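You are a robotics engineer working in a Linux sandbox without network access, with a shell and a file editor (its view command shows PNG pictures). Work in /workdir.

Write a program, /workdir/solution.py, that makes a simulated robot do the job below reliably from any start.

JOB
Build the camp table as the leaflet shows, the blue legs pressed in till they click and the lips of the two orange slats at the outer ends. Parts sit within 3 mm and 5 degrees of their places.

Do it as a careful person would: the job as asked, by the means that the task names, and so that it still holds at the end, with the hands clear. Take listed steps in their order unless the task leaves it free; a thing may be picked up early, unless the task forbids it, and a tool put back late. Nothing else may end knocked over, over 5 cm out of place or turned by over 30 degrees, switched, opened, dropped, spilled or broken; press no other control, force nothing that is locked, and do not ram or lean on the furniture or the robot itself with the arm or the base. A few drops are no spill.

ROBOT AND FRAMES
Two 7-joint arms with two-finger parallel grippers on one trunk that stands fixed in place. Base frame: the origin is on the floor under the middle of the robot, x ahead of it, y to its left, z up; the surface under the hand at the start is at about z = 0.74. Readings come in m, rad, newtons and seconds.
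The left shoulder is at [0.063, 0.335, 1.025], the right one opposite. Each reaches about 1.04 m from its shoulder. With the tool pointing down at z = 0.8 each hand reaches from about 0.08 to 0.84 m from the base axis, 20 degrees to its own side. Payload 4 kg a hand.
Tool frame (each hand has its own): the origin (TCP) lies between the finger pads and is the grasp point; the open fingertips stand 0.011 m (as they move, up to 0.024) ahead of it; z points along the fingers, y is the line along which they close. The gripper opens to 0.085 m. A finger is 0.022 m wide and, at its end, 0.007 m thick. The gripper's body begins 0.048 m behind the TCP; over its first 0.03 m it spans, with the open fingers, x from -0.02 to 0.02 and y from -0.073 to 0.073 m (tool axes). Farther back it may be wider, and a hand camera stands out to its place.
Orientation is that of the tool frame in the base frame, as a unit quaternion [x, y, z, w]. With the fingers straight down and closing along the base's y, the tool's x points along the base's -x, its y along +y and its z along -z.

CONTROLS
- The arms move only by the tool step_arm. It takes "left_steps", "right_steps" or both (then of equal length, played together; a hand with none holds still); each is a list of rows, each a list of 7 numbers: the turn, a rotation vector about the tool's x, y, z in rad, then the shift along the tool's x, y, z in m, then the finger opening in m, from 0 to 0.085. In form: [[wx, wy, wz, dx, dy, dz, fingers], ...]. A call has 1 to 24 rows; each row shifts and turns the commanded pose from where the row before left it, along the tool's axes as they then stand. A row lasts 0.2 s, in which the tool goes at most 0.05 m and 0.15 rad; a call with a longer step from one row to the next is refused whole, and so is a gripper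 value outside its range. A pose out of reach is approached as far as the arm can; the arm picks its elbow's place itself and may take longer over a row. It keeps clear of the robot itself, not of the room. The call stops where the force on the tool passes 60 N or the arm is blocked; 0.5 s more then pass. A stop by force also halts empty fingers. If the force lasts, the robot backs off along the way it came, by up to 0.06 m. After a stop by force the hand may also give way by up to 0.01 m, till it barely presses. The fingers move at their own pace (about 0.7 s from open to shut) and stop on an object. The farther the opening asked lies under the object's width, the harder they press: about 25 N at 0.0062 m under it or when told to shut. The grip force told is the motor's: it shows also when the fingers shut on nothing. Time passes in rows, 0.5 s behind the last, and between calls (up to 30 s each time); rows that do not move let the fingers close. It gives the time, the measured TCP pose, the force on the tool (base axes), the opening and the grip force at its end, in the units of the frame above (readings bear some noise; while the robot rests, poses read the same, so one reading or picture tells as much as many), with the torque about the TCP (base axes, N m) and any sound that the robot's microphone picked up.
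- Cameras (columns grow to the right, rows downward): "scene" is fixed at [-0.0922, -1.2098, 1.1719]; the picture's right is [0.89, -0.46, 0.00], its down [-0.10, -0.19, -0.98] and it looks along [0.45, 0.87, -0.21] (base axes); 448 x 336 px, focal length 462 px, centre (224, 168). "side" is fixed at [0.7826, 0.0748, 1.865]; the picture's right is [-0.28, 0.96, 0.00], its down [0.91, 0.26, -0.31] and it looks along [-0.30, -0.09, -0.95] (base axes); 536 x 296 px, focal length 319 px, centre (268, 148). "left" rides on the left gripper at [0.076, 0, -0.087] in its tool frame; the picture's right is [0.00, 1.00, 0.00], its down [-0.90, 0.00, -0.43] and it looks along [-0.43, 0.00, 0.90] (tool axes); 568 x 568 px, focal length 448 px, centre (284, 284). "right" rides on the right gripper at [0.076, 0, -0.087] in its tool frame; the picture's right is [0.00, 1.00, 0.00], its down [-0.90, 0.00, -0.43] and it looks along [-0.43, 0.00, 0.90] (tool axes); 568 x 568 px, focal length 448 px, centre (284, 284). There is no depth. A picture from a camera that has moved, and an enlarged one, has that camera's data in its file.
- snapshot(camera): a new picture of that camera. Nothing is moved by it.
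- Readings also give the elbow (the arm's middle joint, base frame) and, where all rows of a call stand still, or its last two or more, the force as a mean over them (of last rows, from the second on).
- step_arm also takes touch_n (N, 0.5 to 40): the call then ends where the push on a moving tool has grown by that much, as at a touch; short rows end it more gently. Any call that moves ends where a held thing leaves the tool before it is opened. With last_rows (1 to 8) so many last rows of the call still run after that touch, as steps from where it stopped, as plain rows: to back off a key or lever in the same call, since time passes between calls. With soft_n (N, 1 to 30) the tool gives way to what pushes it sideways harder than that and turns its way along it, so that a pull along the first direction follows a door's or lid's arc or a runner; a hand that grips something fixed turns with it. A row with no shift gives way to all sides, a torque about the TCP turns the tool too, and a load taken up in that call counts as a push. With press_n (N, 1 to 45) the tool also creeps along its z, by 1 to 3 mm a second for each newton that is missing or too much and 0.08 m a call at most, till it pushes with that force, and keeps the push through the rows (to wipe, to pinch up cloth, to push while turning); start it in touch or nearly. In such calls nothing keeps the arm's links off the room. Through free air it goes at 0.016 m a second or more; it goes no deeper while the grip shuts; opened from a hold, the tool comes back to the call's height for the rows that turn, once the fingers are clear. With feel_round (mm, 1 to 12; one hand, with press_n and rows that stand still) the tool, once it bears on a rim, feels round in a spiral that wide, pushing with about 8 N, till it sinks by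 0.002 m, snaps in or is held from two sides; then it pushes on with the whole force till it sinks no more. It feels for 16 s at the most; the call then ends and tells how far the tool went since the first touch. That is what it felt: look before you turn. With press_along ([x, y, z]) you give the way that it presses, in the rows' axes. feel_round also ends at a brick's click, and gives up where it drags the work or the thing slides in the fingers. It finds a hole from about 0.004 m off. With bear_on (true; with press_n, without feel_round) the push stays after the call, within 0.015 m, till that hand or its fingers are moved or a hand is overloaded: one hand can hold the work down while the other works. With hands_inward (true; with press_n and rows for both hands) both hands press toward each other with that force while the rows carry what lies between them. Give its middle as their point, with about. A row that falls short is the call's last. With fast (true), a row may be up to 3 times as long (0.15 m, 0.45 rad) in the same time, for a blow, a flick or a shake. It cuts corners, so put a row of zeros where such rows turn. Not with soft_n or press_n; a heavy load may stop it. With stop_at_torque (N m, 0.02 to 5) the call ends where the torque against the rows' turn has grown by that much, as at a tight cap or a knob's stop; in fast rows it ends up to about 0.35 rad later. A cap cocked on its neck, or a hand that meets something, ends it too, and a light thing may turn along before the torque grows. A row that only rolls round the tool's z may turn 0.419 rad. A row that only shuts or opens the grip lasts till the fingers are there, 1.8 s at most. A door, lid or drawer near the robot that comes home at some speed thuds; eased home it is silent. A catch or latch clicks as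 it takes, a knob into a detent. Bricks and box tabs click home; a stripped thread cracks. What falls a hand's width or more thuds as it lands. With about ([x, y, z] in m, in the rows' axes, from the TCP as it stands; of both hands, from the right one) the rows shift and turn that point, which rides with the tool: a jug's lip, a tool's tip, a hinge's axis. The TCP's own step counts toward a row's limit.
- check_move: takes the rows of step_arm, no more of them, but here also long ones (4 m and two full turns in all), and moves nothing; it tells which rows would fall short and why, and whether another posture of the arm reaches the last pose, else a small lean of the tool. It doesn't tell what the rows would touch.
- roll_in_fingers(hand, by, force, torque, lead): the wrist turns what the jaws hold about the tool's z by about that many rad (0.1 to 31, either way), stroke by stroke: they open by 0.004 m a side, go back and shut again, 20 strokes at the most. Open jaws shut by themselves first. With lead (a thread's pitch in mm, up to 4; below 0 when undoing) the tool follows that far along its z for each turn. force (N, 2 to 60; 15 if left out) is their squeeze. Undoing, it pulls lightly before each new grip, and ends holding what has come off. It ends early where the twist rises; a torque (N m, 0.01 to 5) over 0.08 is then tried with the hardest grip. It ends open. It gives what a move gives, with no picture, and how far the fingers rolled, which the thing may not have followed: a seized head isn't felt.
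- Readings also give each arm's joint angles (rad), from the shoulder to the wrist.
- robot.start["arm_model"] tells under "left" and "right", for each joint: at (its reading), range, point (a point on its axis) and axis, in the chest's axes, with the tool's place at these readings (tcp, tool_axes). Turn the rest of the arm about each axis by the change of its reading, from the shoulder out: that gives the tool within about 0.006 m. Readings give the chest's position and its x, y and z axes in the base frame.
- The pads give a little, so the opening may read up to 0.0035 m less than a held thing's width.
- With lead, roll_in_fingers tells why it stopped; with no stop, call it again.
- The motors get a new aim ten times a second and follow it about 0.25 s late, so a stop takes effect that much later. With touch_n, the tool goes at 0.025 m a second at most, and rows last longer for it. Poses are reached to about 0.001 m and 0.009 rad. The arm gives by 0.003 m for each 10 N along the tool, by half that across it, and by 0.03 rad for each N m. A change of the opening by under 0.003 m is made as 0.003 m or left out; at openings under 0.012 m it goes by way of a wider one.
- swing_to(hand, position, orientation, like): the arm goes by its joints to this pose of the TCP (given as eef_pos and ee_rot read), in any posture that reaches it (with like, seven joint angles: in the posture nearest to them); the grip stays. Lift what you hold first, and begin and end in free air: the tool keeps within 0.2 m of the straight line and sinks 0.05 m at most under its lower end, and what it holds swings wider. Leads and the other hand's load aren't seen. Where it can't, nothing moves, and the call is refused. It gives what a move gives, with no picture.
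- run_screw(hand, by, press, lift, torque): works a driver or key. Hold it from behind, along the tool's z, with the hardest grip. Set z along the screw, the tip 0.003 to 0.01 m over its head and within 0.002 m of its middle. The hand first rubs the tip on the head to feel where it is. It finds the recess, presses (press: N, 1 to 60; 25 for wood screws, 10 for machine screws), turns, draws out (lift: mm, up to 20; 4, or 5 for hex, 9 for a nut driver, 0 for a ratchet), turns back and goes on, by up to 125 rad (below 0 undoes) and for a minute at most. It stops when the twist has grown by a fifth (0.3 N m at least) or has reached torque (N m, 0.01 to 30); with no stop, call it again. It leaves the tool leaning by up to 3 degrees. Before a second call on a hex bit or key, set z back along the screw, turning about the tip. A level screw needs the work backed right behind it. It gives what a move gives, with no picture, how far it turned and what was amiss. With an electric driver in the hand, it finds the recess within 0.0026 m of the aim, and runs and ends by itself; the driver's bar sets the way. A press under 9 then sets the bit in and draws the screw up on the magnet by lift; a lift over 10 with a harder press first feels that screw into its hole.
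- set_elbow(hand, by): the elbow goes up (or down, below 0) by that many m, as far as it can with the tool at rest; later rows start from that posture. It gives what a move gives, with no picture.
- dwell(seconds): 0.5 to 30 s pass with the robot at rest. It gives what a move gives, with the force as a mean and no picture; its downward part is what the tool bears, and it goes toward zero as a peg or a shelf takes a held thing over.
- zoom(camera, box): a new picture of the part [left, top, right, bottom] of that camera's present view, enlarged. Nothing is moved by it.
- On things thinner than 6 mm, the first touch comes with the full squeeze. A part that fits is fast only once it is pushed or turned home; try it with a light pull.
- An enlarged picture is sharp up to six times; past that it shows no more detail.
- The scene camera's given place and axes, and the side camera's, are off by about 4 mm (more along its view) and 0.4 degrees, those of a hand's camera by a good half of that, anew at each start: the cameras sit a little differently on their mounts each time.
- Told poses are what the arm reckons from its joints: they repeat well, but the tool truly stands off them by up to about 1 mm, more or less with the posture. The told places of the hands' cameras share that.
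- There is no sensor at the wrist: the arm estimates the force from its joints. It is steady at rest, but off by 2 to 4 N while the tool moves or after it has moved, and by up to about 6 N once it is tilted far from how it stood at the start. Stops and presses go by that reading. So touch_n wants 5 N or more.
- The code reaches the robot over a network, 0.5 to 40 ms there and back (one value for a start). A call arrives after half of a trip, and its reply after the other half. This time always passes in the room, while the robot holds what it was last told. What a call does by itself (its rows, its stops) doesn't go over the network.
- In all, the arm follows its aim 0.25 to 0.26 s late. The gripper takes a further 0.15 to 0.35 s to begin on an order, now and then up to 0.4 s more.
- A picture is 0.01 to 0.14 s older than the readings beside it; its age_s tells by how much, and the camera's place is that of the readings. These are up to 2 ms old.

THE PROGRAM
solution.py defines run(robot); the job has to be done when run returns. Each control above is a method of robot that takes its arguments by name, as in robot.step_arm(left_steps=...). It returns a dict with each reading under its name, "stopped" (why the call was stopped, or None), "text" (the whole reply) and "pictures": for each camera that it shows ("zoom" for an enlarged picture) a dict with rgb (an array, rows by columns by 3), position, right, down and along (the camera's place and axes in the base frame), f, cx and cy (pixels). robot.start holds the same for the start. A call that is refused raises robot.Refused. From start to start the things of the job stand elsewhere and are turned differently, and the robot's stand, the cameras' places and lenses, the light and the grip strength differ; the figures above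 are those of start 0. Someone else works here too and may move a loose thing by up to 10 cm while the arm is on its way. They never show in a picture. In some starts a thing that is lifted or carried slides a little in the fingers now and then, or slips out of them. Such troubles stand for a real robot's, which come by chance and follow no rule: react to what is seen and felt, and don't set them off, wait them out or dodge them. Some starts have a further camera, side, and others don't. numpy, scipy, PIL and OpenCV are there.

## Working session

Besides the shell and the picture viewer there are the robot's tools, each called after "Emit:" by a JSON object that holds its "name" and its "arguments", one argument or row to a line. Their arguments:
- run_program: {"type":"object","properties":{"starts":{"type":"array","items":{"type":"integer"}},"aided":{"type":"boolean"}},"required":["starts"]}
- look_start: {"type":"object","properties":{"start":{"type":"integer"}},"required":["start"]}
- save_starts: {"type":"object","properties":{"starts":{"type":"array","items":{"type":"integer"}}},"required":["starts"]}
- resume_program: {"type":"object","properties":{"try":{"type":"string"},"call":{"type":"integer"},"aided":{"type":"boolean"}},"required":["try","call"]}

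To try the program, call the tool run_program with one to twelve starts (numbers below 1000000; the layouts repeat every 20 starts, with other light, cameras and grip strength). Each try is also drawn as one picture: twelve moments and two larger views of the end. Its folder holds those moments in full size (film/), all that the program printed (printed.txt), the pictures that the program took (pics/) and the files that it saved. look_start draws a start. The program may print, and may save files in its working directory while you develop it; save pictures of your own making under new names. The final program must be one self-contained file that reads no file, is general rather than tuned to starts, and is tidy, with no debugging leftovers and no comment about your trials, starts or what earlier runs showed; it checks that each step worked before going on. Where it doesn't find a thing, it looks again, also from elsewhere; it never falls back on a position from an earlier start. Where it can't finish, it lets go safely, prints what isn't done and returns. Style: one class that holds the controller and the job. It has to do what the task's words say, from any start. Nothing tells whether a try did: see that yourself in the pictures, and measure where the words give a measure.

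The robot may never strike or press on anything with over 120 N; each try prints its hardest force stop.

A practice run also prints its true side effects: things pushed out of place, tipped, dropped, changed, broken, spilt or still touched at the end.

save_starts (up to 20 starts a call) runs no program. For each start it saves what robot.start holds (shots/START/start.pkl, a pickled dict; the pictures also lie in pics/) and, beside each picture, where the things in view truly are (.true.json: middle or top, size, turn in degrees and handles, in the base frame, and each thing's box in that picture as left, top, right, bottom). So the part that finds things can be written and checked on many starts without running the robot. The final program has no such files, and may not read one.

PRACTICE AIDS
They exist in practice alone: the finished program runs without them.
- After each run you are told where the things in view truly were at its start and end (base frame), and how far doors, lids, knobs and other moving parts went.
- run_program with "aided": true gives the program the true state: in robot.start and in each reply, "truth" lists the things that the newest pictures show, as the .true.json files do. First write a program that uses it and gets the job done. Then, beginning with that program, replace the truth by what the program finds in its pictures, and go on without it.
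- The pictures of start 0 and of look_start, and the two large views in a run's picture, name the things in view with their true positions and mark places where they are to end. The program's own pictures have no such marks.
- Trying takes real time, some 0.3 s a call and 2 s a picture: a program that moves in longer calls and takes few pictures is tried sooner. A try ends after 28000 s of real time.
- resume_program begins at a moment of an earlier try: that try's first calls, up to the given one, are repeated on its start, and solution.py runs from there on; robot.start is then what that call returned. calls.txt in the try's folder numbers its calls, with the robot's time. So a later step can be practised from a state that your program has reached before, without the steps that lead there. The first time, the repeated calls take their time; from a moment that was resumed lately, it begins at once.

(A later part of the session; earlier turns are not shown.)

```bash
cd /workdir && cat src/a_geometry.py src/b_vision.py
```

```text
"""Builds the camp table with two arms, guided by the two hand cameras.

Every part is a small 3-D model whose edges are fitted to the pictures. Poses
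are 4 x 4 matrices in the base frame; lengths are in metres.
"""
import itertools
from contextlib import suppress
from functools import lru_cache
from types import SimpleNamespace

import cv2
import numpy as np
from scipy import ndimage
from scipy.spatial import ConvexHull
from scipy.spatial.transform import Rotation

HANDS = ("left", "right")
SLATS = ("bamboo", "orange")
SPINE, SKIDS, RAILS = ("spine", 0), [("skid", 1), ("skid", -1)], [("rail", -1), ("rail", 1)]
UP = np.array([0.0, 0.0, 1.0])
DEG = np.pi / 180
MM = 0.001

# Measures of the kit.
SKID_AT = 0.105          # skid from the spine's middle
SOCKET_AT = 0.070        # socket from the skid's middle
PEG_PITCH = 0.042
LEG_FOOT = -0.008        # a clicked leg's foot over the skid's axis
RAIL_OVER_FOOT = 0.089   # a seated rail's axis over the leg's foot
SLAT_OVER_RAIL = 0.015
MAT_THICKNESS = 0.015
RACK_HEIGHT = 0.008      # a stored slat's underside over the mat
CUP_HEIGHT = 0.010       # a stored leg's foot over the mat

# How far off its place a part is lined up, and the two strokes that bring it in.
STROKES = {"skid": (0.028, 0.013, 0.017), "leg": (0.026, 0.012, 0.014),
           "rail": (0.023, 0.013, 0.010), "slat": (0.018, 0.0102, 0.0)}


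# ---------------------------------------------------------------- poses

def first(items):
    return items[0]


def shift(x=0.0, y=0.0, z=0.0):
    pose = np.eye(4)
    pose[:3, 3] = x, y, z
    return pose


def turn(axis, angle):
    pose = np.eye(4)
    pose[:3, :3] = Rotation.from_euler(axis, angle).as_matrix()
    return pose


def nudge(delta):
    """The pose of a shift and a rotation vector."""
    pose = shift(*delta[:3])
    pose[:3, :3] = Rotation.from_rotvec(delta[3:]).as_matrix()
    return pose


def inverse(pose):
    return np.linalg.inv(pose)


def apply(pose, points):
    return points @ pose[:3, :3].T + pose[:3, 3]


def moved(pose, offset):
    return shift(*offset) @ pose


def unit(vectors):
    return vectors / (np.linalg.norm(vectors, axis=-1, keepdims=True) + 1e-12)


def wrap(angle, period=2 * np.pi):
    return (angle + period / 2) % period - period / 2


def heading(pose):
    return np.arctan2(pose[1, 0], pose[0, 0])


def distance(a, b):
    return np.linalg.norm(a[:3, 3] - b[:3, 3])


def angle_between(a, b):
    return Rotation.from_matrix(a[:3, :3].T @ b[:3, :3]).magnitude()


def level(pose):
    """The upright frame with the same place and heading."""
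    return shift(*pose[:3, 3]) @ turn("z", heading(pose))


def pointing_down(place, yaw, lean=0.0):
    """A tool pose with its camera toward yaw, the fingers leaning that way."""
    return shift(*place) @ turn("z", yaw) @ turn("y", -lean) @ turn("x", np.pi)


# ---------------------------------------------------------------- shapes

def block(x, y, z, paint="plain"):
    """A box, from its (low, high) ranges or half sizes."""
    spans = [np.sort(s) if np.ndim(s) else (-s, s) for s in (x, y, z)]
    corners = np.array(list(itertools.product(*spans))) * MM
    edges = [(a, b) for a, b in itertools.combinations(corners, 2) if np.sum(a != b) == 1]
    return SimpleNamespace(corners=corners, edges=edges, rings=[], cones=[], paint=paint)


def post(x, z, radii, paint="plain"):
    """An upright cylinder or cone."""
    rings = [np.array([x, height, radius]) * MM for height, radius in zip(z, radii)]
    corners = np.vstack([ring_points(ring, 12)[0] for ring in rings])
    return SimpleNamespace(corners=corners, edges=[], rings=rings, cones=[rings], paint=paint)


def hull(corners, edges=()):
    corners = np.array(corners, float) * MM
    return SimpleNamespace(corners=corners, edges=[corners[list(e)] for e in edges],
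                           rings=[], cones=[], paint="plain")


def ring_points(ring, count):
    x, z, radius = ring
    a = (np.arange(count) + 0.5) * 2 * np.pi / count
    zero = np.zeros(count)
    return (np.c_[x + radius * np.cos(a), radius * np.sin(a), zero + z],
            np.c_[-np.sin(a), np.cos(a), zero])


def line_points(a, b, spacing=1.5 * MM, most=40):
    count = int(np.clip(np.linalg.norm(b - a) / spacing, 3, most))
    along = (np.arange(count)[:, None] + 0.5) / count
    return a + along * (b - a), np.tile(unit(b - a), (count, 1))


def skin_points(surface, spacing):
    """Points spread over a convex hull's triangles."""
    points = []
    for a, b, c in surface.points[surface.simplices]:
        n = int(max(np.linalg.norm(d) for d in (a - b, b - c, c - a)) / spacing) + 1
        points += [(i * a + j * b + (n - i - j) * c) / n
                   for i in range(n + 1) for j in range(n + 1 - i)]
    points = np.array(points)
    return points[np.unique(np.round(points / (0.6 * spacing)), axis=0, return_index=True)[1]]


def make_shape(solids, rims=(), lines=(), spacing=5 * MM):
    """Joins convex solids, the rims of round holes and further lines into a model."""
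    hulls = [ConvexHull(s.corners) for s in solids]
    rings = [r for s in solids for r in s.rings] + [np.array(r) * MM for r in rims]
    edges = [e for s in solids for e in s.edges] + [np.array(e) * MM for e in lines]
    samples = [line_points(a, b) for a, b in edges]
    samples += [ring_points(r, int(np.clip(r[2] / (0.25 * MM), 10, 32))) for r in rings]
    samples = samples or [(np.zeros((0, 3)), np.zeros((0, 3)))]
    skins = [skin_points(h, spacing) for h in hulls]
    corners = np.vstack([s.corners for s in solids])
    return SimpleNamespace(
        planes=[np.unique(np.round(h.equations, 6), axis=0) for h in hulls],
        points=np.vstack([p for p, _ in samples]), tangents=np.vstack([t for _, t in samples]),
        cones=[c for s in solids for c in s.cones], corners=corners,
        solids=[s.corners for s in solids],
        skin=np.vstack(skins + [corners]), radius=np.linalg.norm(corners, axis=1).max(),
        paint=np.concatenate([[s.paint] * len(k) for s, k in zip(solids, skins)]))


def spine_shape():
    solids = [block(24.6, 21.6, 11.6)]
    for side in (-1, 1):
        solids += [block((side * 24.6, side * 94), 8.8, 8.8),
                   block((side * 94, side * 114.5), 6, 6)]
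    return make_shape(solids)


def skid_shape():
    solids, rims, mouth = [block(14, 11, 12)], [], []
    for side in (-1, 1):
        solids += [block((side * 14, side * 62), 8.8, (-11.8, 9.8)),
                   post(side * 70, (-12, 12), (12, 12))]
        rims.append((side * 70, 12, 8.5))
        square = [(x, side * 11, z) for x, z in ((-7.5, -7.5), (7.5, -7.5), (7.5, 7.5), (-7.5, 7.5))]
        mouth += [(square[i - 1], square[i]) for i in range(4)]
    return make_shape(solids, rims, mouth)


def leg_shape():
    return make_shape([post(0, (0, 74), (7, 7), "blue"), post(0, (74, 80), (7.5, 7.5)),
                       post(0, (80, 92), (5, 5)), post(0, (92, 97), (5, 2.8))])


def rail_shape():
    solids = [block(146, 9, 9)]
    for x in range(-126, 127, 42):
        solids += [post(x, (9, 16.5), (4.1, 4.1)), post(x, (16.5, 21), (4.1, 2.2))]
    return make_shape(solids, [(x, z, 5.4) for x in (-105, 105) for z in (-9, 9)])


def slat_shape(lip):
    solids = [block(95, 19, 6, "warm")] + [block(95, (14, 19), (6, 15), "warm")] * lip
    return make_shape(solids, [(x, z, 4.6) for x in (-70, 70) for z in (-6, 6)])


def fingertip(opening):
    """How far the fingertips stand ahead of the TCP."""
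    return np.sqrt(0.05715 ** 2 - (opening / 2 - 0.0049) ** 2) - 0.0327


def pads(opening_mm):
    """The two pads with their rounded ends, and those of their edges that show well."""
    h, t = opening_mm / 2, fingertip(opening_mm * MM) / MM
    w, r, rear, end = 10.9, 4.9, t - 37.5, t - 0.2
    corner = [(w - r + r * np.cos(a), end - r + r * np.sin(a)) for a in (0, 0.6, 1.1, np.pi / 2)]
    section = [(side * x, z) for side in (-1, 1) for x, z in [(w, rear)] + corner]
    solids, lines = [], []
    for side in (-1, 1):
        face, rubber, back = side * h, side * (h + 1.5), side * (h + 6.6)
        solids.append(hull([(x, y, z) for x, z in section for y in (face, back)]))
        lines += [((x, y, rear), (x, y, end - r))
                  for x, y in ((-w, face), (w, face), (w, rubber), (w, back))]
        lines += [((r - w, face, end), (w - r, face, end)), ((-w, face, rear), (w, face, rear))]
        lines += [((x, face, z), (x, back, z)) for x, z in ((w, rear), corner[1])]
    return solids, lines


def fingers(opening_mm):
    h, t = opening_mm / 2, fingertip(opening_mm * MM) / MM
    sections = [(11, [(h + 6, t - 4), (h + 13.2, t - 7), (h + 13.2, t - 24), (h + 6, t - 24)]),
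                (11, [(h + 6, t - 24), (h + 13.2, t - 24), (h + 20, t - 40), (h + 6, t - 40)]),
                (14, [(h, t - 37), (h + 19, t - 32), (h + 30, t - 47), (h + 2, t - 66)]),
                (20, [(h + 1, t - 52), (h + 26, t - 42), (62 + h / 4, -70), (62 + h / 4, -97),
                      (min(h + 1, 20), -97)])]
    return pads(opening_mm)[0] + [
        hull([(x, side * y, z) for x in (-half_width, half_width) for y, z in section])
        for side in (-1, 1) for half_width, section in sections]


def pads_shape(opening_mm):
    solids, lines = pads(opening_mm)
    return make_shape(solids, lines=lines)


@lru_cache(maxsize=None)
def fingers_shape(opening_mm):
    return make_shape(fingers(opening_mm), spacing=50 * MM)


@lru_cache(maxsize=None)
def hand_shape(opening_mm):
    """The gripper with its camera and wrist, in the tool's frame."""
    return make_shape(fingers(opening_mm) + [
        block(20, 40, (-100, -48)), block((-55, 40), 38, (-125, -85)),
        block((40, 98), 14, (-122, -85)), block((-40, 78), 46, (-180, -125)),
        block(44, 44, (-310, -180))], spacing=7 * MM)


SHAPES = {"spine": spine_shape(), "skid": skid_shape(), "leg": leg_shape(), "rail": rail_shape(),
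          "bamboo": slat_shape(lip=False), "orange": slat_shape(lip=True)}
LEG_TOP = make_shape([post(0, (72, 97), (9, 7))], spacing=40 * MM)
MOUTHS = make_shape([hull(block(82, 12, 12).corners / MM)], [(-70, 12, 8.5), (70, 12, 8.5)], spacing=40 * MM)
LEAFLET = make_shape(
    [hull([(x, y, z) for y in (-210, 210) for x, z in ((0, 4), (150, 266), (192, 0))],
          [(0, 1), (3, 4), (0, 3), (1, 4)])], spacing=40 * MM)
RACK = make_shape([block(53, 24, (0, 8))], spacing=40 * MM)
CUP = make_shape([block(28, 22, (0, 10)), post(0, (10, 28), (12, 12))], spacing=40 * MM)
SITE = make_shape([block(148, 82, (-12, 125))], spacing=20 * MM)


def body(shape, pose):
    return SimpleNamespace(shape=shape, pose=pose)


def new_part(kind, pose):
    return SimpleNamespace(kind=kind, shape=SHAPES[kind], pose=pose, pressed=False)


def skin_of(thing):
    return apply(thing.pose, thing.shape.skin)


def stands(part):
    return part.kind == "leg" and part.pose[2, 2] > 0.8


def among(thing, things):
    return any(thing is other for other in things)


def solids_of(thing):
    """The planes of a body's convex solids, and where each solid's planes begin."""
    groups = thing.shape.planes
    return np.vstack(groups) @ inverse(thing.pose), np.cumsum([0] + [len(g) for g in groups[:-1]])


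def gap(points, solids):
    """A lower bound of the distance from the points to the solids."""
    planes, starts = solids
    depth = points @ planes[:, :3].T + planes[:, 3]
    return np.maximum.reduceat(depth, starts, axis=1).min()


def clearance(points, things, beyond=0.04):
    """How far the points stay from the things, told up to a limit."""
    least = beyond
    for thing in things:
        local, corners = apply(inverse(thing.pose), points), thing.shape.corners
        near = ((local > corners.min(axis=0) - least) & (local < corners.max(axis=0) + least)).all(axis=1)
        if near.any():
            least = min(least, gap(points[near], solids_of(thing)))
        if least <= 0:
            break
    return least


def hidden(points, eye, solids):
    """Which points the solids hide from the eye."""
    planes, starts = solids
    here = points @ planes[:, :3].T + planes[:, 3] + 0.3 * MM
    there = planes[:, :3] @ eye + planes[:, 3] + 0.3 * MM
    cross = here / (here - there + 1e-12)
    enter = np.where(here > 0, np.where(there > 0, 2.0, cross), 0.0)
    leave = np.where((here <= 0) & (there > 0), cross, 1.0)
    return (np.maximum.reduceat(enter, starts, axis=1)
            < np.minimum.reduceat(leave, starts, axis=1)).any(axis=1)


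# ---------------------------------------------------------------- pictures

def blurred(image, sigma):
    return cv2.GaussianBlur(image, (0, 0), sigma)


def camera_pose(picture):
    pose = shift(*picture["position"])
    axes = np.array([picture[k] for k in ("right", "down", "along")], float).T
    pose[:3, :3] = Rotation.from_matrix(axes).as_matrix()
    return pose


def ramp(values, low, high):
    return np.clip((values - low) / (high - low), 0, 1)


def find_edges(rgb):
    """The colour gradients, their noise floor, and the sharp edges as doubled angles."""
    smooth = blurred(rgb, 0.8)
    gx, gy = (cv2.Sobel(smooth, cv2.CV_32F, dx, 1 - dx, scale=1 / 8) for dx in (1, 0))
    cos, sin = (gx * gx - gy * gy).mean(axis=2), (2 * gx * gy).mean(axis=2)
    slope = np.hypot(cos, sin) ** 0.5
    floor = 1.5 * np.median(slope) + 0.012 * blurred(rgb.mean(axis=2), 3) + 0.05
    ridge = np.maximum(slope - blurred(slope, 2.5), 0)
    strength = ridge ** 2 / (ridge ** 2 + floor ** 2) / (slope ** 2 + 1e-6)
    return gx, gy, floor, np.dstack([cos * strength, sin * strength])


def find_paints(rgb):
    """How well each pixel suits each colour, with the mat taken as the white balance."""
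    red, green, blue = np.moveaxis(np.log(blurred(rgb, 1.0) + 4), 2, 0)
    warmth, tint = red - blue, green - (red + blue) / 2
    mat = (warmth > -0.35) & (warmth < 0.08) & (tint > 0.05)
    glare = ramp(red, np.log(239), np.log(256))
    if mat.mean() > 0.03:
        warmth -= (1 - glare) * np.clip(np.median(warmth[mat]) + 0.10, -0.10, 0.10)
        tint -= (1 - glare) * np.clip(np.median(tint[mat]) - 0.10, -0.04, 0.04)
    warm, cold = ramp(warmth + 0.04 * glare, 0.08, 0.20), ramp(warmth, -0.15, -0.32)
    greenish = ramp(tint, 0.025, 0.065)
    orange = ramp(tint / np.maximum(warmth, 0.1), 0.14, 0.05)
    white = 0.7 * ramp(green, np.log(230), np.log(250)) * glare
    return {"plain": (1 - warm) * (1 - greenish), "mat": (1 - warm) * greenish * (1 - glare),
            "blue": cold, "warm": warm, "orange": np.maximum(warm * orange, white),
            "bamboo": np.maximum(warm * (1 - orange), white)}


def packed(image):
    """The image in fixed point, to save memory; sample() reads it."""
    return np.round(np.atleast_3d(image) * np.float32(256)).astype(np.int16)


def sample(image, pixels):
    """Bilinear values of a packed image at a two-dimensional array of pixels."""
    values = cv2.remap(image, pixels.astype(np.float32), None, cv2.INTER_LINEAR)
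    return values * np.float32(1 / 256)


def make_view(picture, pose, cover):
    """Prepares a picture taken from the camera pose; cover is what rides in front of it."""
    rgb = np.asarray(picture["rgb"], np.float32)
    gx, gy, floor, edges = map(packed, find_edges(rgb))
    return SimpleNamespace(
        rgb=rgb.astype(np.uint8), pose=pose, eye=pose[:3, 3], f=picture["f"], cover=cover,
        centre=np.array([picture["cx"], picture["cy"]]) - 0.5, size=np.array(rgb.shape[1::-1]),
        gradients=(gx, gy), floor=floor, edges={0: edges},
        paints={name: packed(paint) for name, paint in find_paints(rgb).items()})


def edge_field(view, sigma):
    """Edge strength times the doubled edge angle's cosine and sine, spread by sigma."""
    if sigma not in view.edges:
        view.edges[sigma] = packed(blurred(view.edges[0] * np.float32(max(1.0, 0.85 * sigma) / 256), sigma))
    return view.edges[sigma]


def project(view, points):
    local = (points - view.eye) @ view.pose[:3, :3]
    depth = np.maximum(local[..., 2], 1e-3)
    return local[..., :2] / depth[..., None] * view.f + view.centre, depth


def inside(view, pixels, margin=3):
    return ((pixels >= margin) & (pixels < view.size - 1 - margin)).all(axis=-1)


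def edge_points(thing, eye):
    """Points and tangents of a body's edges, with the outlines of its round solids."""
    shape = thing.shape
    samples = [(shape.points, shape.tangents)]
    seen_from = apply(inverse(thing.pose), eye)
    for (x, z0, r0), (_, z1, r1) in shape.cones:
        dx, dy = seen_from[0] - x, seen_from[1]
        ratio = (r0 + (r1 - r0) * (seen_from[2] - z0) / (z1 - z0)) / (np.hypot(dx, dy) + 1e-9)
        for side in (-1, 1) if abs(ratio) < 1 else ():
            a = np.arctan2(dy, dx) + side * np.arccos(ratio)
            ends = [np.array([x + r * np.cos(a), r * np.sin(a), z]) for z, r in ((z0, r0), (z1, r1))]
            samples.append(line_points(*ends))
    return (apply(thing.pose, np.vstack([p for p, _ in samples])),
            np.vstack([t for _, t in samples]) @ thing.pose[:3, :3].T)


def in_sight(view, points, blockers):
    pixels = project(view, points)[0]
    seen = inside(view, pixels)
    for blocker in blockers:
        corners = project(view, apply(blocker.pose, blocker.shape.corners))[0]
        behind = seen & ((pixels > corners.min(axis=0)) & (pixels < corners.max(axis=0))).all(axis=1)
        if behind.any():
            seen[behind] = ~hidden(points[behind], view.eye, solids_of(blocker))
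    return seen


def outline(view, bodies, others, frame):
    """The bodies' visible edge pixels, their normals, and how they move with the frame."""
    points, tangents = map(np.vstack, zip(*(edge_points(b, view.eye) for b in bodies)))
    seen = in_sight(view, points, [*bodies, *others, *view.cover])
    seen &= np.linalg.norm(np.cross(unit(points - view.eye), tangents), axis=1) > 0.25
    points, tangents = points[seen], tangents[seen]
    pixels, depth = project(view, points)
    axes = view.pose[:3, :3].T
    lens = (view.f * axes[None, :2] - (pixels - view.centre)[:, :, None] * axes[2]) / depth[:, None, None]
    along = unit(np.einsum("nij,nj->ni", lens, tangents))
    lever = points - frame[:3, 3]
    motion = np.stack([np.broadcast_to(a, lever.shape) for a in frame[:3, :3].T]
                      + [np.cross(a, lever) for a in frame[:3, :3].T], axis=2)
    return SimpleNamespace(view=view, pixels=pixels, normals=along[:, ::-1] * (1, -1),
                           motion=lens @ motion)


def edge_agreement(trace, deltas, sigma):
    """Summed edge strength under an outline, for each trial motion."""
    pixels = trace.pixels + (deltas @ trace.motion.reshape(-1, 6).T).reshape(len(deltas), -1, 2)
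    field = sample(edge_field(trace.view, sigma), pixels)
    nx, ny = trace.normals.T.astype(np.float32)
    return np.clip(field[..., 0] * (nx * nx - ny * ny) + field[..., 1] * (2 * nx * ny), 0, 1).sum(axis=1)


def edge_offsets(trace, reach):
    """How far along each normal the nearest clear edge lies, and how clear it is."""
    steps = np.arange(-reach - 0.5, reach + 0.6, 0.5)
    pixels = trace.pixels[:, None] + steps[:, None] * trace.normals[:, None]
    gx, gy = (sample(gradient, pixels) for gradient in trace.view.gradients)
    nx, ny = (n[:, None, None] for n in trace.normals.T)
    across = np.sqrt(((gx * nx + gy * ny) ** 2).mean(axis=2))
    along = np.sqrt(((gx * ny - gy * nx) ** 2).mean(axis=2))
    floor = 1.5 * sample(trace.view.floor, trace.pixels[:, None])
    middle, before, after = across[:, 1:-1], across[:, :-2], across[:, 2:]
    clear = np.maximum(middle - along[:, 1:-1], 0) ** 2
    clear = clear / (clear + floor ** 2) * ((middle >= before) & (middle > after))
    offset = steps[1:-1] + 0.25 * (after - before) / np.maximum(2 * middle - before - after, 1e-6)
    best = np.argmax(clear * np.exp(-0.5 * (steps[1:-1] / reach) ** 2), axis=1)
    rows = np.arange(len(best))
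    return np.clip(offset[rows, best], -reach, reach), clear[rows, best]


def fit(bodies, views, spread, frame, others=()):
    """Finds the rigid motion that lays the bodies' edges on those in the views.

    spread gives the doubt about shift (mm) and turn (degrees) along the frame's
    axes. The result has the motion, the share of edge points that found an edge,
    and their number.
    """
    spread = np.maximum(spread, 1e-3) * np.repeat([MM, DEG], 3)
    prior = np.diag(spread ** -2.0)
    random = np.random.default_rng(0)

    def motion(delta):
        return frame @ nudge(delta) @ inverse(frame)

    def traces(delta):
        placed = [body(b.shape, motion(delta) @ b.pose) for b in bodies]
        found = [outline(v, placed, others, frame @ shift(*delta[:3])) for v in views]
        return [t for t in found if len(t.pixels) >= 8]

    def across(found):
        return np.vstack([np.einsum("ni,nij->nj", t.normals, t.motion) for t in found])

    best, elite = np.zeros(6), np.zeros((1, 6))
    found = traces(best)
    if not found:
        return SimpleNamespace(motion=np.eye(4), share=0.0, count=0)
    doubt = np.sqrt(np.mean((across(found) * spread) ** 2) * 6)
    levels = [s for s in (6, 4, 2.5, 1.5) if s < 0.45 * doubt] + [1.0, 0.7]
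    for index, sigma in enumerate(levels):
        slopes = across(found)
        scatter = np.linalg.inv(prior * 2 + slopes.T @ slopes / len(slopes) / (0.7 * sigma) ** 2)
        for repeat in range(2):
            if index == repeat == 0:
                trials = random.normal(size=(1500, 6)) * spread
            else:
                trials = (elite[random.integers(len(elite), size=300)]
                          + random.normal(size=(300, 6)) @ np.linalg.cholesky(scatter).T)
            trials = np.vstack([elite, trials])
            score = sum(edge_agreement(t, trials - best, sigma) for t in found) / len(slopes)
            score -= 0.002 * ((trials / spread) ** 2).sum(axis=1)
            elite = trials[np.argsort(-score)[:max(6, 24 - 6 * index)]]
        best = elite[0]
        found = traces(best) or found
    for reach in (2.5, 2.0, 1.5):
        slopes = across(found)
        offset, clear = map(np.concatenate, zip(*(edge_offsets(t, reach) for t in found)))
        step = np.zeros(6)
        for _ in range(4):
            weight = 0.5 * clear / (1 + ((offset - slopes @ step) / 0.7) ** 2)
            step = np.linalg.solve(prior + (slopes.T * weight) @ slopes,
                                   (slopes.T * weight) @ offset - prior @ best)
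        share = np.mean(clear * np.exp(-0.5 * (offset - slopes @ step) ** 2))
        best = best + step
        found = traces(best) or found
    return SimpleNamespace(motion=motion(best), share=share, count=len(slopes))


def paint_share(part, views, others=(), paint=None):
    """The share of a part's visible surface that shows its colour, or that paint."""
    skin = part.shape.skin[:len(part.shape.paint):2]
    within = skin * (0.97, 0.7, 0.8)
    if part.kind == "leg":
        skin = skin[(skin[:, 2] > 0.025) & (skin[:, 2] < 0.07)]
        within, others = skin * (0.4, 0.4, 1), [*others, body(LEG_TOP, part.pose)]
    skin, within, values = apply(part.pose, skin), apply(part.pose, within), []
    for view in views:
        seen = in_sight(view, skin, [part]) & in_sight(view, within, [*others, *view.cover])
        if seen.any():
            pixels = project(view, within[seen])[0]
            values.append(sample(view.paints[paint or part.shape.paint[0]], pixels[:, None]).ravel())
    return float(np.concatenate(values).mean()) if values else 0.0


# ---------------------------------------------------------------- searching

CELL = 3 * MM


def uncovered(view, blockers):
    """A mask of the pixels that neither the fingers nor the blockers take up."""
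    mask = np.ones(view.size[::-1], np.uint8)
    for thing in [*view.cover, *blockers]:
        for corners in thing.shape.solids:
            pixels, depth = project(view, apply(thing.pose, corners))
            if depth.min() > 0.01:
                cv2.fillConvexPoly(mask, cv2.convexHull(np.round(pixels).astype(np.int32)), 0)
    return cv2.erode(mask, np.ones((5, 5), np.uint8))


def make_chart(views, area, height, blockers=()):
    """Paints and edges of all views, laid on the level plane at that height.

    area is (x0, x1, y0, y1); rows run along y and columns along x.
    """
    size = [int((high - low) / CELL) for low, high in (area[:2], area[2:])]
    x, y = np.meshgrid(*(low + (np.arange(2 * n) - 0.5) * CELL / 2 for low, n in zip(area[::2], size)))
    total, layers = 1e-3, {}
    for view in views:
        pixels = project(view, np.dstack([x, y, np.full_like(x, height)]))[0].astype(np.float32)
        weight = sample(packed(uncovered(view, blockers)), pixels) * inside(view, pixels)
        rgb = cv2.remap(np.float32(view.rgb), pixels, None, cv2.INTER_LINEAR, borderMode=cv2.BORDER_REFLECT)
        cos, sin = np.moveaxis(find_edges(rgb)[3], 2, 0)
        values = {name: sample(view.paints[name], pixels) for name in ("plain", "mat", "blue", "warm")}
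        for name, value in {**values, "cos": cos, "sin": sin}.items():
            layers[name] = layers.get(name, 0) + value * weight
        total = total + weight
    layers = {name: cv2.resize((layer / total).astype(np.float32), size, interpolation=cv2.INTER_AREA)
              for name, layer in layers.items()}
    return SimpleNamespace(layers=layers, origin=np.array(area[::2]))


def stencil(boxes, rings=(), around=8, contrast=1.0):
    """Sample points (mm) of a plan view: weights for the paint, and edges with directions."""
    boxes = np.array(boxes, float)
    low, high = boxes[:, ::2].min(axis=0) - around, boxes[:, 1::2].max(axis=0) + around
    grid = np.stack(np.meshgrid(*map(np.arange, low, high + 1, (2, 2))), axis=2).reshape(-1, 2)
    outside = np.maximum(boxes[:, ::2] - grid[:, None], grid[:, None] - boxes[:, 1::2]).max(axis=2).min(axis=1)
    within, beside = outside < -1, (outside > 2) & (outside <= around)
    samples = [ring_points((x, 0, radius), 24) for x, radius in rings]
    for x0, x1, y0, y1 in boxes:
        corners = np.array([(x0, y0, 0), (x1, y0, 0), (x1, y1, 0), (x0, y1, 0)])
        samples += [line_points(corners[i - 1], corners[i], 1.0, 60) for i in range(4)]
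    tangents = np.vstack([t for _, t in samples])
    return SimpleNamespace(
        area=grid * MM, weights=within / within.sum() - contrast * beside / beside.sum(),
        edge=np.vstack([p for p, _ in samples])[:, :2] * MM,
        normals=np.arctan2(tangents[:, 0], -tangents[:, 1]))


SLAT_STENCIL = stencil([(-95, 95, -19, 19)], [(-70, 4.6), (70, 4.6)], contrast=0.3)
STENCILS = {
    "spine": (stencil([(-114, -25, -9, 9), (-25, 25, -19, 19), (25, 114, -9, 9)]), "plain"),
    "skid": (stencil([(-82, 82, -10, 10)], [(-70, 8.5), (70, 8.5)], around=12), "plain"),
    "rail": (stencil([(-146, 146, -9, 9)], around=12), "plain"),
    "leg": (stencil([(-37, 37, -7, 7)]), "blue"),
    "bamboo": (SLAT_STENCIL, "warm"), "orange": (SLAT_STENCIL, "warm"),
    "leaflet": (stencil([(0, 30, -210, 210)], around=14, contrast=1.5), "plain")}


def splat(points, weights, yaw):
    half = int(np.linalg.norm(points, axis=1).max() / CELL) + 1
    cells = np.round(points @ turn("z", yaw)[:2, :2].T / CELL).astype(int) + half
    kernel = np.zeros((2 * half + 1, 2 * half + 1), np.float32)
    np.add.at(kernel, (cells[:, 1], cells[:, 0]), weights)
    return kernel


def peaks(score, count, least):
    rows, columns = np.nonzero((score == ndimage.maximum_filter(score, 9)) & (score > least))
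    order = np.argsort(-score[rows, columns])[:count]
    return zip(rows[order], columns[order])


def match(chart, kind, count, yaws=np.arange(-90, 90, 3) * DEG):
    """The likeliest (x, y, yaw) of a lying thing of that kind."""
    shape, paint = STENCILS[kind]
    layers = [chart.layers[paint]] + [blurred(chart.layers[k], 0.7) for k in ("cos", "sin")]
    scores = []
    for yaw in yaws:
        doubled = 2 * (shape.normals + yaw)
        kernels = [splat(shape.area, shape.weights, yaw)]
        kernels += [splat(shape.edge, 4 * f(doubled) / len(doubled), yaw) for f in (np.cos, np.sin)]
        scores.append(sum(cv2.filter2D(layer, -1, kernel, borderType=cv2.BORDER_CONSTANT)
                          for layer, kernel in zip(layers, kernels)))
    best, score = np.argmax(scores, axis=0), np.max(scores, axis=0)
    return [(*(chart.origin + CELL * np.array([column, row])), yaws[best[row, column]])
            for row, column in peaks(score, count, 0.5)]


def match_standing(views, area, foot, blockers, count):
    """The likeliest (x, y) of upright legs whose feet are at that height."""
    x, y = np.meshgrid(np.arange(*area[:2], CELL), np.arange(*area[2:], CELL))
    total, votes = 0.0, 0.5
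    for view in views:
        mask = uncovered(view, blockers)
        for height in np.arange(0.03, 0.095, 0.01):
            pixels = project(view, np.dstack([x, y, np.full_like(x, foot + height)]))[0]
            shown = view.paints["plain"] // 2 + view.paints["blue"] * (height < 0.074)
            total = total + sample(shown * mask[..., None], pixels)
            votes = votes + sample(packed(mask), pixels)
    score = blurred(total / votes, 1.0)
    return [(x[cell], y[cell]) for cell in peaks(score, count, 0.45)]


def share_within(points, thing):
    """The share of the points that lie in a body's bounding box."""
    local, corners = apply(inverse(thing.pose), points), thing.shape.corners
    return ((local > corners.min(axis=0) - 3 * MM) & (local < corners.max(axis=0) + 3 * MM)).all(axis=1).mean()



def distance_map(free):
    return cv2.distanceTransform(free.astype(np.uint8), cv2.DIST_L2, 5) * CELL
```

```bash
cd /workdir && cat src/c_plan.py src/d1_moving.py
```

```text
# ---------------------------------------------------------------- reach and grasps

UPPER_ARM, FOREARM, WRIST_TO_TCP = 0.421, 0.314, 0.3095
NEAREST, FARTHEST = 0.262, 0.722     # from shoulder to wrist
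HALF_TURN = turn("z", np.pi)
QUARTER_ROLLS = [turn("x", quarters * np.pi / 2) for quarters in (1, 2, 3)]
# The turns of a part that are easily taken for one another.
RIVALS = {"orange": [HALF_TURN], "spine": QUARTER_ROLLS[:1], "skid": QUARTER_ROLLS[::2], "rail": QUARTER_ROLLS}


def wrist(tool):
    return tool[:3, 3] - WRIST_TO_TCP * tool[:3, 2]


def strain(shoulder, tool):
    """How awkward a tool pose is for an arm with its elbow up; infinite out of reach."""
    to_wrist = wrist(tool) - shoulder
    span = np.linalg.norm(to_wrist)
    if not NEAREST <= span <= FARTHEST + 0.006 or to_wrist[0] < 0.1:
        return np.inf
    out = to_wrist / span
    ahead = (span ** 2 + FOREARM ** 2 - UPPER_ARM ** 2) / (2 * span * FOREARM)
    forearm = ahead * out - np.sqrt(1 - ahead ** 2) * unit(UP - out[2] * out)
    bend = np.arccos(forearm @ tool[:3, 2])
    roll = abs(np.arctan2(forearm @ tool[:3, 1], forearm @ tool[:3, 0]))
    if not 0.25 < bend < 1.95 or roll > 2.98:
        return np.inf
    return (0.2 * roll + 3 * ramp(roll, 2.4, 3.0) + 2 * ramp(span, 0.68, 0.73)
            + 2 * ramp(span, 0.29, 0.25) + 2 * ramp(bend, 0.5, 0.25))


def within_reach(shoulder, tool):
    """The pose, shifted level toward or away from the shoulder as far as the arm needs."""
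    to_wrist = wrist(tool) - shoulder
    flat = np.hypot(*to_wrist[:2])
    limits = np.sqrt(np.maximum(np.array([NEAREST + 0.01, FARTHEST]) ** 2 - to_wrist[2] ** 2, 0.02))
    return moved(tool, (*(to_wrist[:2] * (np.clip(flat, *limits) / flat - 1)), 0))


def between(shoulder, start, goal, step, turn_step=0.13):
    """Poses from start to goal; the hand turns the way that keeps the wrist off its stop."""
    def split(tool):
        axis = np.cross(tool[:3, 2], UP)
        swing = unit(axis) * np.arctan2(np.linalg.norm(axis), -tool[2, 2])
        upright = nudge([0, 0, 0, *-swing]) @ tool
        bearing = np.arctan2(*(wrist(tool) - shoulder)[1::-1])
        return np.r_[tool[:3, 3], swing, bearing + wrap(heading(upright) - bearing)]

    a, b = split(start), split(goal)
    if angle_between(start, goal) < 0.3:
        b[6] = a[6] + wrap(b[6] - a[6])
    change = b - a
    count = int(max(np.linalg.norm(change[:3]) / step,
                    (np.linalg.norm(change[3:6]) + abs(change[6])) / turn_step)) + 1
    poses = []
    for c in a + change * np.arange(1, count + 1)[:, None] / count:
        poses.append(shift(*c[:3]) @ nudge([0, 0, 0, *c[3:6]]) @ pointing_down((0, 0, 0), c[6]))
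    return poses


def grasp(tool, width, cost, spare=0.020, askew=np.eye(4)):
    """A way to hold a part, in the part's frame.

    The hand comes to the approach pose with that opening; a part met askew
    rolls square to the pads as they shut, and the tool pose is how it is then held.
    """
    return SimpleNamespace(tool=tool, approach=askew @ tool, width=width, opening=width + spare, cost=cost)


def bar_grasps(frame, places, leans, rolls=(0,), spares=(20, 8)):
    """Grasps across a bar along the frame's x; places are (x, width, depth under the axis, cost)."""
    found = []
    for (x, width, depth, cost), lean, yaw in itertools.product(places, leans, (0, np.pi)):
        tip, angle = fingertip(width * MM), lean * DEG
        lowest = (tip - 5.1 * MM) * np.cos(angle) + 6 * MM * abs(np.sin(angle)) + 4.9 * MM
        tool = pointing_down((-(tip - 8 * MM) * np.sin(angle), 0, lowest - depth * MM), 0, angle)
        tool = frame @ shift(x * MM) @ turn("z", yaw) @ tool
        found += [grasp(tool, width * MM, cost + abs(lean) / 25 + abs(roll) / 5 + 16 / spare - 0.8,
                        spare * MM, frame @ turn("x", roll * DEG) @ inverse(frame))
                  for roll in rolls for spare in spares]
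    return found


def side_toward(direction):
    """How many quarter turns about a part's long axis lead from its top to that direction."""
    return int(np.round(np.arctan2(-direction[1], direction[2]) / (np.pi / 2))) % 4


def wrong_side(kind, direction):
    """Tells if that direction, in a part's axes, is not one that may be up in the table."""
    return kind != "leg" and side_toward(direction) not in ((0, 2) if kind in ("spine", "bamboo") else (0,))


@lru_cache(maxsize=None)
def grasps_from(kind, quarters, cramped=False):
    """The grasps of a long part from the side that is up after so many quarter turns."""
    sideways, leans = quarters % 2, (0, -15, 15, -30, 30, -42, 42)
    if kind == "spine":
        places = [(0, 24 if sideways else 44, 8, 0)] + [(x, 18, 7, 1.5) for x in (-60, -42, 42, 60)]
    elif kind == "skid":
        places = [(x, 22 if sideways else 18, 8, abs(x) / 40) for x in (-42, -32, 32, 42)]
    elif kind == "rail":
        places = [(x, 18, 6.5, (x / 50) ** 2) for x in range(-84, 85, 21) if x % 42 or not sideways]
    elif sideways:
        places = [(x, 12, 0, abs(x) / 40) for x in (-40, 0, 40)]
    else:
        places, leans = [(x, 38, 1, abs(x) / 20) for x in (-40, -20, 0, 20, 40)], (0, -12, 12)
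    frame = turn("x", quarters * np.pi / 2)
    if not cramped:
        return bar_grasps(frame, places, leans)
    if kind not in SLATS:
        places += [(x, width, depth - 9, cost + 4.5) for x, width, depth, cost in places]
    return bar_grasps(frame, places, leans, (0, -5, 5, -11, 11), (20, 8, 4.5))


@lru_cache(maxsize=None)
def leg_grasps(standing):
    if standing:
        return [grasp(pointing_down((0, 0, 0.059), yaw * DEG, lean * DEG), 0.014, abs(lean) / 15)
                for yaw in range(0, 360, 30) for lean in (0, -12, 12, -24, 24, 36)]
    frame, spares = turn("y", -np.pi / 2), (20, 8, 4.5)
    steep = bar_grasps(frame, [(55, 14, 4.5, 0), (45, 14, 4.5, 0.5)], (-55, -45, -37, 37, 45, 55), spares=spares)
    places = [(x, 14, depth, abs(x - 40) / 20 + (4.5 - depth) / 2) for x in (10, 25, 40, 55) for depth in (4.5, 2)]
    return [g for g in steep if g.tool[2, 2] < 0] + bar_grasps(frame, places, (0, -20, 20), spares=spares)


def grasps_of(part, cramped=False):
    if part.kind == "leg":
        return leg_grasps(stands(part))
    return grasps_from(part.kind, side_toward(part.pose[2]), cramped)


def alike(kind):
    """The turns of a part that leave it looking the same."""
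    if kind == "leg":
        return [turn("z", yaw * DEG) for yaw in range(0, 360, 30)]
    if kind == "orange":
        return [np.eye(4)]
    rolls = (0, np.pi) if kind in ("spine", "bamboo") else (0,)
    return [turn("x", roll) @ flip for roll in rolls for flip in (np.eye(4), HALF_TURN)]


def ways_to_lie(kind):
    """A part's turns in which it can lie along x."""
    if kind == "leg":
        return [flip @ shift(-0.037) @ turn("y", np.pi / 2) for flip in (np.eye(4), HALF_TURN)]
    rolls = {"spine": (0, 1), "bamboo": (0, 1), "skid": (0, 1, 3)}.get(kind, (0, 1, 2, 3))
    flips = (np.eye(4), HALF_TURN) if kind == "orange" else (np.eye(4),)
    return [flip @ turn("x", roll * np.pi / 2) for roll in rolls for flip in flips]


def spanning(a, b):
    """The upright frame midway between two points, its x from a to b."""
    return shift(*(a + b) / 2) @ turn("z", np.arctan2(*(b - a)[1::-1]))


def misfit(kind, pose, goal):
    """A part's shift from its goal in the goal's axes, and its turn from it."""
    offset = (inverse(goal) @ pose)[:3, 3]
    if kind == "leg":
        return offset, np.arccos(min(1.0, pose[:3, 2] @ goal[:3, 2]))
    return offset, min(angle_between(pose @ same, goal) for same in alike(kind))


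def parents(key):
    """The slots whose parts carry the part of this slot."""
    kind, index = key
    if kind == "spine":
        return []
    if kind == "skid":
        return [("spine", 0)]
    if kind == "leg":
        return [("skid", index[0])]
    if kind == "rail":
        return [("leg", (side, index)) for side in (-1, 1)]
    return [("rail", -1), ("rail", 1)]


class Setback(Exception):
    """Something is not as expected, so the scene has to be looked over again."""



class Setback(Exception):
    """Something is not as expected, so the scene has to be looked over again."""


class TableBuilder:
    """The controller of both arms, and the job."""

    KIT = {"orange": 2, "bamboo": 5, "leg": 4, "rail": 2, "spine": 1, "skid": 2}
    AREA = (0.15, 1.05, -0.72, 0.72)
    LOOKOUTS = [(0.38, -0.24), (0.64, -0.24), (0.64, -0.48), (0.50, -0.40), (0.38, -0.48),
                (0.38, 0.24), (0.38, 0.0), (0.64, 0.0), (0.64, 0.24), (0.51, 0.46)]
    FURTHER_LOOKOUTS = [(0.50, -0.12), (0.74, -0.36), (0.44, -0.32), (0.50, -0.60),
                        (0.50, 0.12), (0.74, 0.12), (0.72, 0.40), (0.36, 0.48)]
    PATIENCE = 7     # setbacks in a row before it gives up

    def __init__(self, robot):
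        self.robot = robot
        self.reading = robot.start
        chest = np.array(robot.start["chest position"])
        self.shoulder = {"left": chest + (0.063, 0.335, 0), "right": chest + (0.063, -0.335, 0)}
        self.aim = {hand: self.tool(hand) for hand in HANDS}
        self.opening = dict.fromkeys(HANDS, 0.085)
        self.held = dict.fromkeys(HANDS)
        self.busy = "left"
        self.told_mount, self.mount = {}, {}
        self.table, self.mat, self.site = 0.74, None, None
        self.parts, self.fixtures, self.decoys = [], [], []
        self.slots = dict.fromkeys(
            [SPINE, *SKIDS] + [("leg", (side, end)) for side in (1, -1) for end in (1, -1)] + RAILS
            + [("bamboo", peg) for peg in (0, 1, 2, -1, -2)] + [("orange", 3), ("orange", -3)])

    # ------------------------------------------------------------ moving

    def tool(self, hand):
        pose = shift(*self.reading[hand + "_eef_pos"])
        pose[:3, :3] = Rotation.from_quat(self.reading[hand + "_ee_rot"]).as_matrix()
        return pose

    def force(self, hand):
        return np.array(self.reading[hand + "_contact_force"])

    def is_at(self, hand, goal):
        return distance(self.tool(hand), goal) < 0.003 and angle_between(self.tool(hand), goal) < 0.025

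    def play(self, paths, **guard):
        """Leads the hands along equally long lists of poses; tells if nothing stopped them."""
        self.busy = next(iter(paths))
        for start in range(0, len(paths[self.busy]), 24):
            rows, aims = {hand + "_steps": [] for hand in paths}, dict(self.aim)
            for hand, path in paths.items():
                for pose in path[start:start + 24]:
                    step, aims[hand] = inverse(aims[hand]) @ pose, pose
                    row = np.r_[Rotation.from_matrix(step[:3, :3]).as_rotvec(), step[:3, 3], self.opening[hand]]
                    rows[hand + "_steps"].append(row.tolist())
            self.reading = self.robot.step_arm(**rows, **guard)
            stopped = self.reading["stopped"]
            cut_short = stopped or "out of reach" in self.reading["text"]
            self.aim = {h: self.tool(h) if cut_short and h in paths else aims[h] for h in HANDS}
            if "left the tool" in str(stopped):
                self.settle(1.0)
            self.check_holds()
            if cut_short:
                return not stopped
        return True

    def settle(self, seconds=0.5):
        self.reading = self.robot.dwell(seconds=seconds)
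        self.check_holds()

    def check_holds(self):
        """Keeps the held parts' poses up to date, and notices when one has slipped out."""
        for hand, part in self.held.items():
            if part:
                part.pose = self.tool(hand) @ part.grip
            if part and self.reading[hand + "_opening"] < part.width - 0.005:
                self.held = {h: None if p is part else p for h, p in self.held.items()}
                self.opening[hand] = part.width + 0.01
                self.forget(part)
                raise Setback(f"the {part.kind} left the {hand} hand")

    def move(self, hand, goal, step=0.045, **guard):
        return self.play({hand: between(self.shoulder[hand], self.aim[hand], goal, step)}, **guard)

    def follow(self, hand, path):
        """A move through free air, which has to arrive."""
        goal = path[-1]
        for _ in range(3):
            if not self.play({hand: path}):
                break
            if not self.is_at(hand, goal):
                self.settle()
            if self.is_at(hand, goal):
                return
            if np.linalg.norm(self.force(hand)) > 12:
                break
            self.aim[hand] = self.tool(hand)
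            path = between(self.shoulder[hand], self.aim[hand], goal, 0.02)
        raise Setback(f"the {hand} hand did not get through")

    def glide(self, hand, goal, step=0.045):
        self.follow(hand, between(self.shoulder[hand], self.aim[hand], goal, step))

    def back_off(self, hand, length, step=0.045):
        """Draws the hand back along its fingers."""
        self.glide(hand, within_reach(self.shoulder[hand], self.aim[hand] @ shift(z=-length)), step)

    def set_fingers(self, hand, opening):
        self.opening[hand] = float(np.clip(opening, 0, 0.085))
        self.play({hand: [self.aim[hand]]})

    def relax(self, hand, direction):
        """Takes back the part of the command that only presses along the direction."""
        lag = (self.tool(hand) - self.aim[hand])[:3, 3] @ direction
        self.move(hand, moved(self.aim[hand], lag * direction), 0.01)

    def bear_down(self, hand, newtons, until_click=False):
        """Presses straight down in small steps; tells if a click was heard."""
        clicked = self.heard_click()
        for _ in range(16):
            missing = newtons - self.force(hand)[2]
            if missing < 1.5 or (clicked and until_click):
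                break
            moving = self.move(hand, moved(self.aim[hand], -np.clip(missing / 2, 2, 4) * MM * UP))
            clicked |= self.heard_click()
            if not moving:
                break
        return clicked

    def heard_click(self):
        return any(word in str(self.reading.get("heard")) for word in ("snap", "click"))

    def raise_elbow(self, hand):
        """Undoes the elbow's drift to the side, where it would be in the way."""
        out = unit(wrist(self.tool(hand)) - self.shoulder[hand])
        elbow = self.reading[hand + "_elbow"] - self.shoulder[hand]
        if unit(elbow - (elbow @ out) * out) @ unit(UP - out[2] * out) < np.cos(35 * DEG):
            with suppress(self.robot.Refused):
                self.reading = self.robot.set_elbow(hand=hand, by=0.3)
            if not self.is_at(hand, self.aim[hand]):
                self.aim[hand] = self.tool(hand)
            self.check_holds()

    def unwind(self, hand):
        """Swings the arm into the elbow-up posture that all other moves start from."""
        for x, z in ((0.42, 1.10), (0.48, 1.05), (0.38, 1.15)):
            goal = pointing_down((x, self.shoulder[hand][1], z), 0)
            with suppress(self.robot.Refused):
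                self.reading = self.robot.swing_to(
                    hand=hand, position=goal[:3, 3].tolist(), like=[0, 0.2, 0, 1.6, 0, 1.3, 0],
                    orientation=Rotation.from_matrix(goal[:3, :3]).as_quat().tolist())
                self.aim[hand] = goal if self.is_at(hand, goal) else self.tool(hand)
                return

    # ------------------------------------------------------------ room to move

    def width_mm(self, hand):
        return int(round(self.reading[hand + "_opening"] / MM))

    def obstacles(self, hand):
        """Everything the hand has to keep clear of."""
        other = HANDS[hand == "left"]
        things = [part for part in self.parts if part is not self.held[hand]]
        return things + self.fixtures + [body(hand_shape(self.width_mm(other)), self.aim[other])]

    def hand_points(self, hand):
        """The hand and its load, in the tool's frame."""
        part = self.held[hand]
        if part:
            return np.vstack([hand_shape(self.width_mm(hand)).skin, apply(part.grip, part.shape.skin)])
        return hand_shape(max(self.width_mm(hand), round(self.opening[hand] / MM))).skin

    def route(self, hand, goal):
        """Poses over the hand and over the goal, as low as leaves a clear way between them."""
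        shoulder, start = self.shoulder[hand], self.aim[hand]
        points, things = self.hand_points(hand), self.obstacles(hand)
        ends = min(clearance(apply(pose, points), things) for pose in (start, goal))
        routes = []
        heights = np.arange(min(start[2, 3], goal[2, 3], 1.12), 1.13, 0.02)
        for height, back in itertools.product(heights, (0, 0.08)):
            vias = [within_reach(shoulder, moved(pose, (-np.clip(x - 0.6, 0, back), 0, max(0, height - z))))
                    for pose in (start, goal) for x, _, z in [pose[:3, 3]]]
            across = between(shoulder, *vias, 0.02, 0.1)
            upright = between(shoulder, start, vias[0], 0.02) + between(shoulder, vias[1], goal, 0.02)
            margin = min(clearance(apply(pose, points), things) - need
                         for poses, need in ((across, 0.018), (upright, min(ends, 0.008) - 0.001))
                         for pose in poses)
            if margin >= 0:
                return vias
            routes.append((margin, vias))
        return max(routes, key=first)[1]

    def travel(self, hand, goal):
        """Takes the hand to a pose in free air, over whatever stands in between."""
        self.raise_elbow(hand)
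        shoulder, (raised, above) = self.shoulder[hand], self.route(hand, goal)
        path = between(shoulder, raised, above, 0.04)
        if distance(self.aim[hand], raised) > MM:
            path = between(shoulder, self.aim[hand], raised, 0.04) + [raised] + path
        self.follow(hand, path)
        if distance(above, goal) > 0:
            self.glide(hand, goal, 0.03)

    def park(self, hand):
        side = np.sign(self.shoulder[hand][1])
        rest = pointing_down((0.36, side * 0.52, 1.02), side * 0.3)
        if distance(self.aim[hand], rest) > 0.02:
            self.travel(hand, rest)
            self.raise_elbow(hand)

    def make_way_for(self, hand):
        self.park(HANDS[hand == "left"])

    def withdraw(self):
        """Raises both hands off whatever they touch."""
        for hand in sorted(HANDS, key=lambda h: h == self.busy):
            self.aim[hand] = self.tool(hand)
            if self.aim[hand][2, 3] < self.table + 0.26:
                self.set_fingers(hand, self.opening[hand])
                self.move(hand, within_reach(self.shoulder[hand], moved(self.aim[hand], 0.04 * UP)), 0.015)
```

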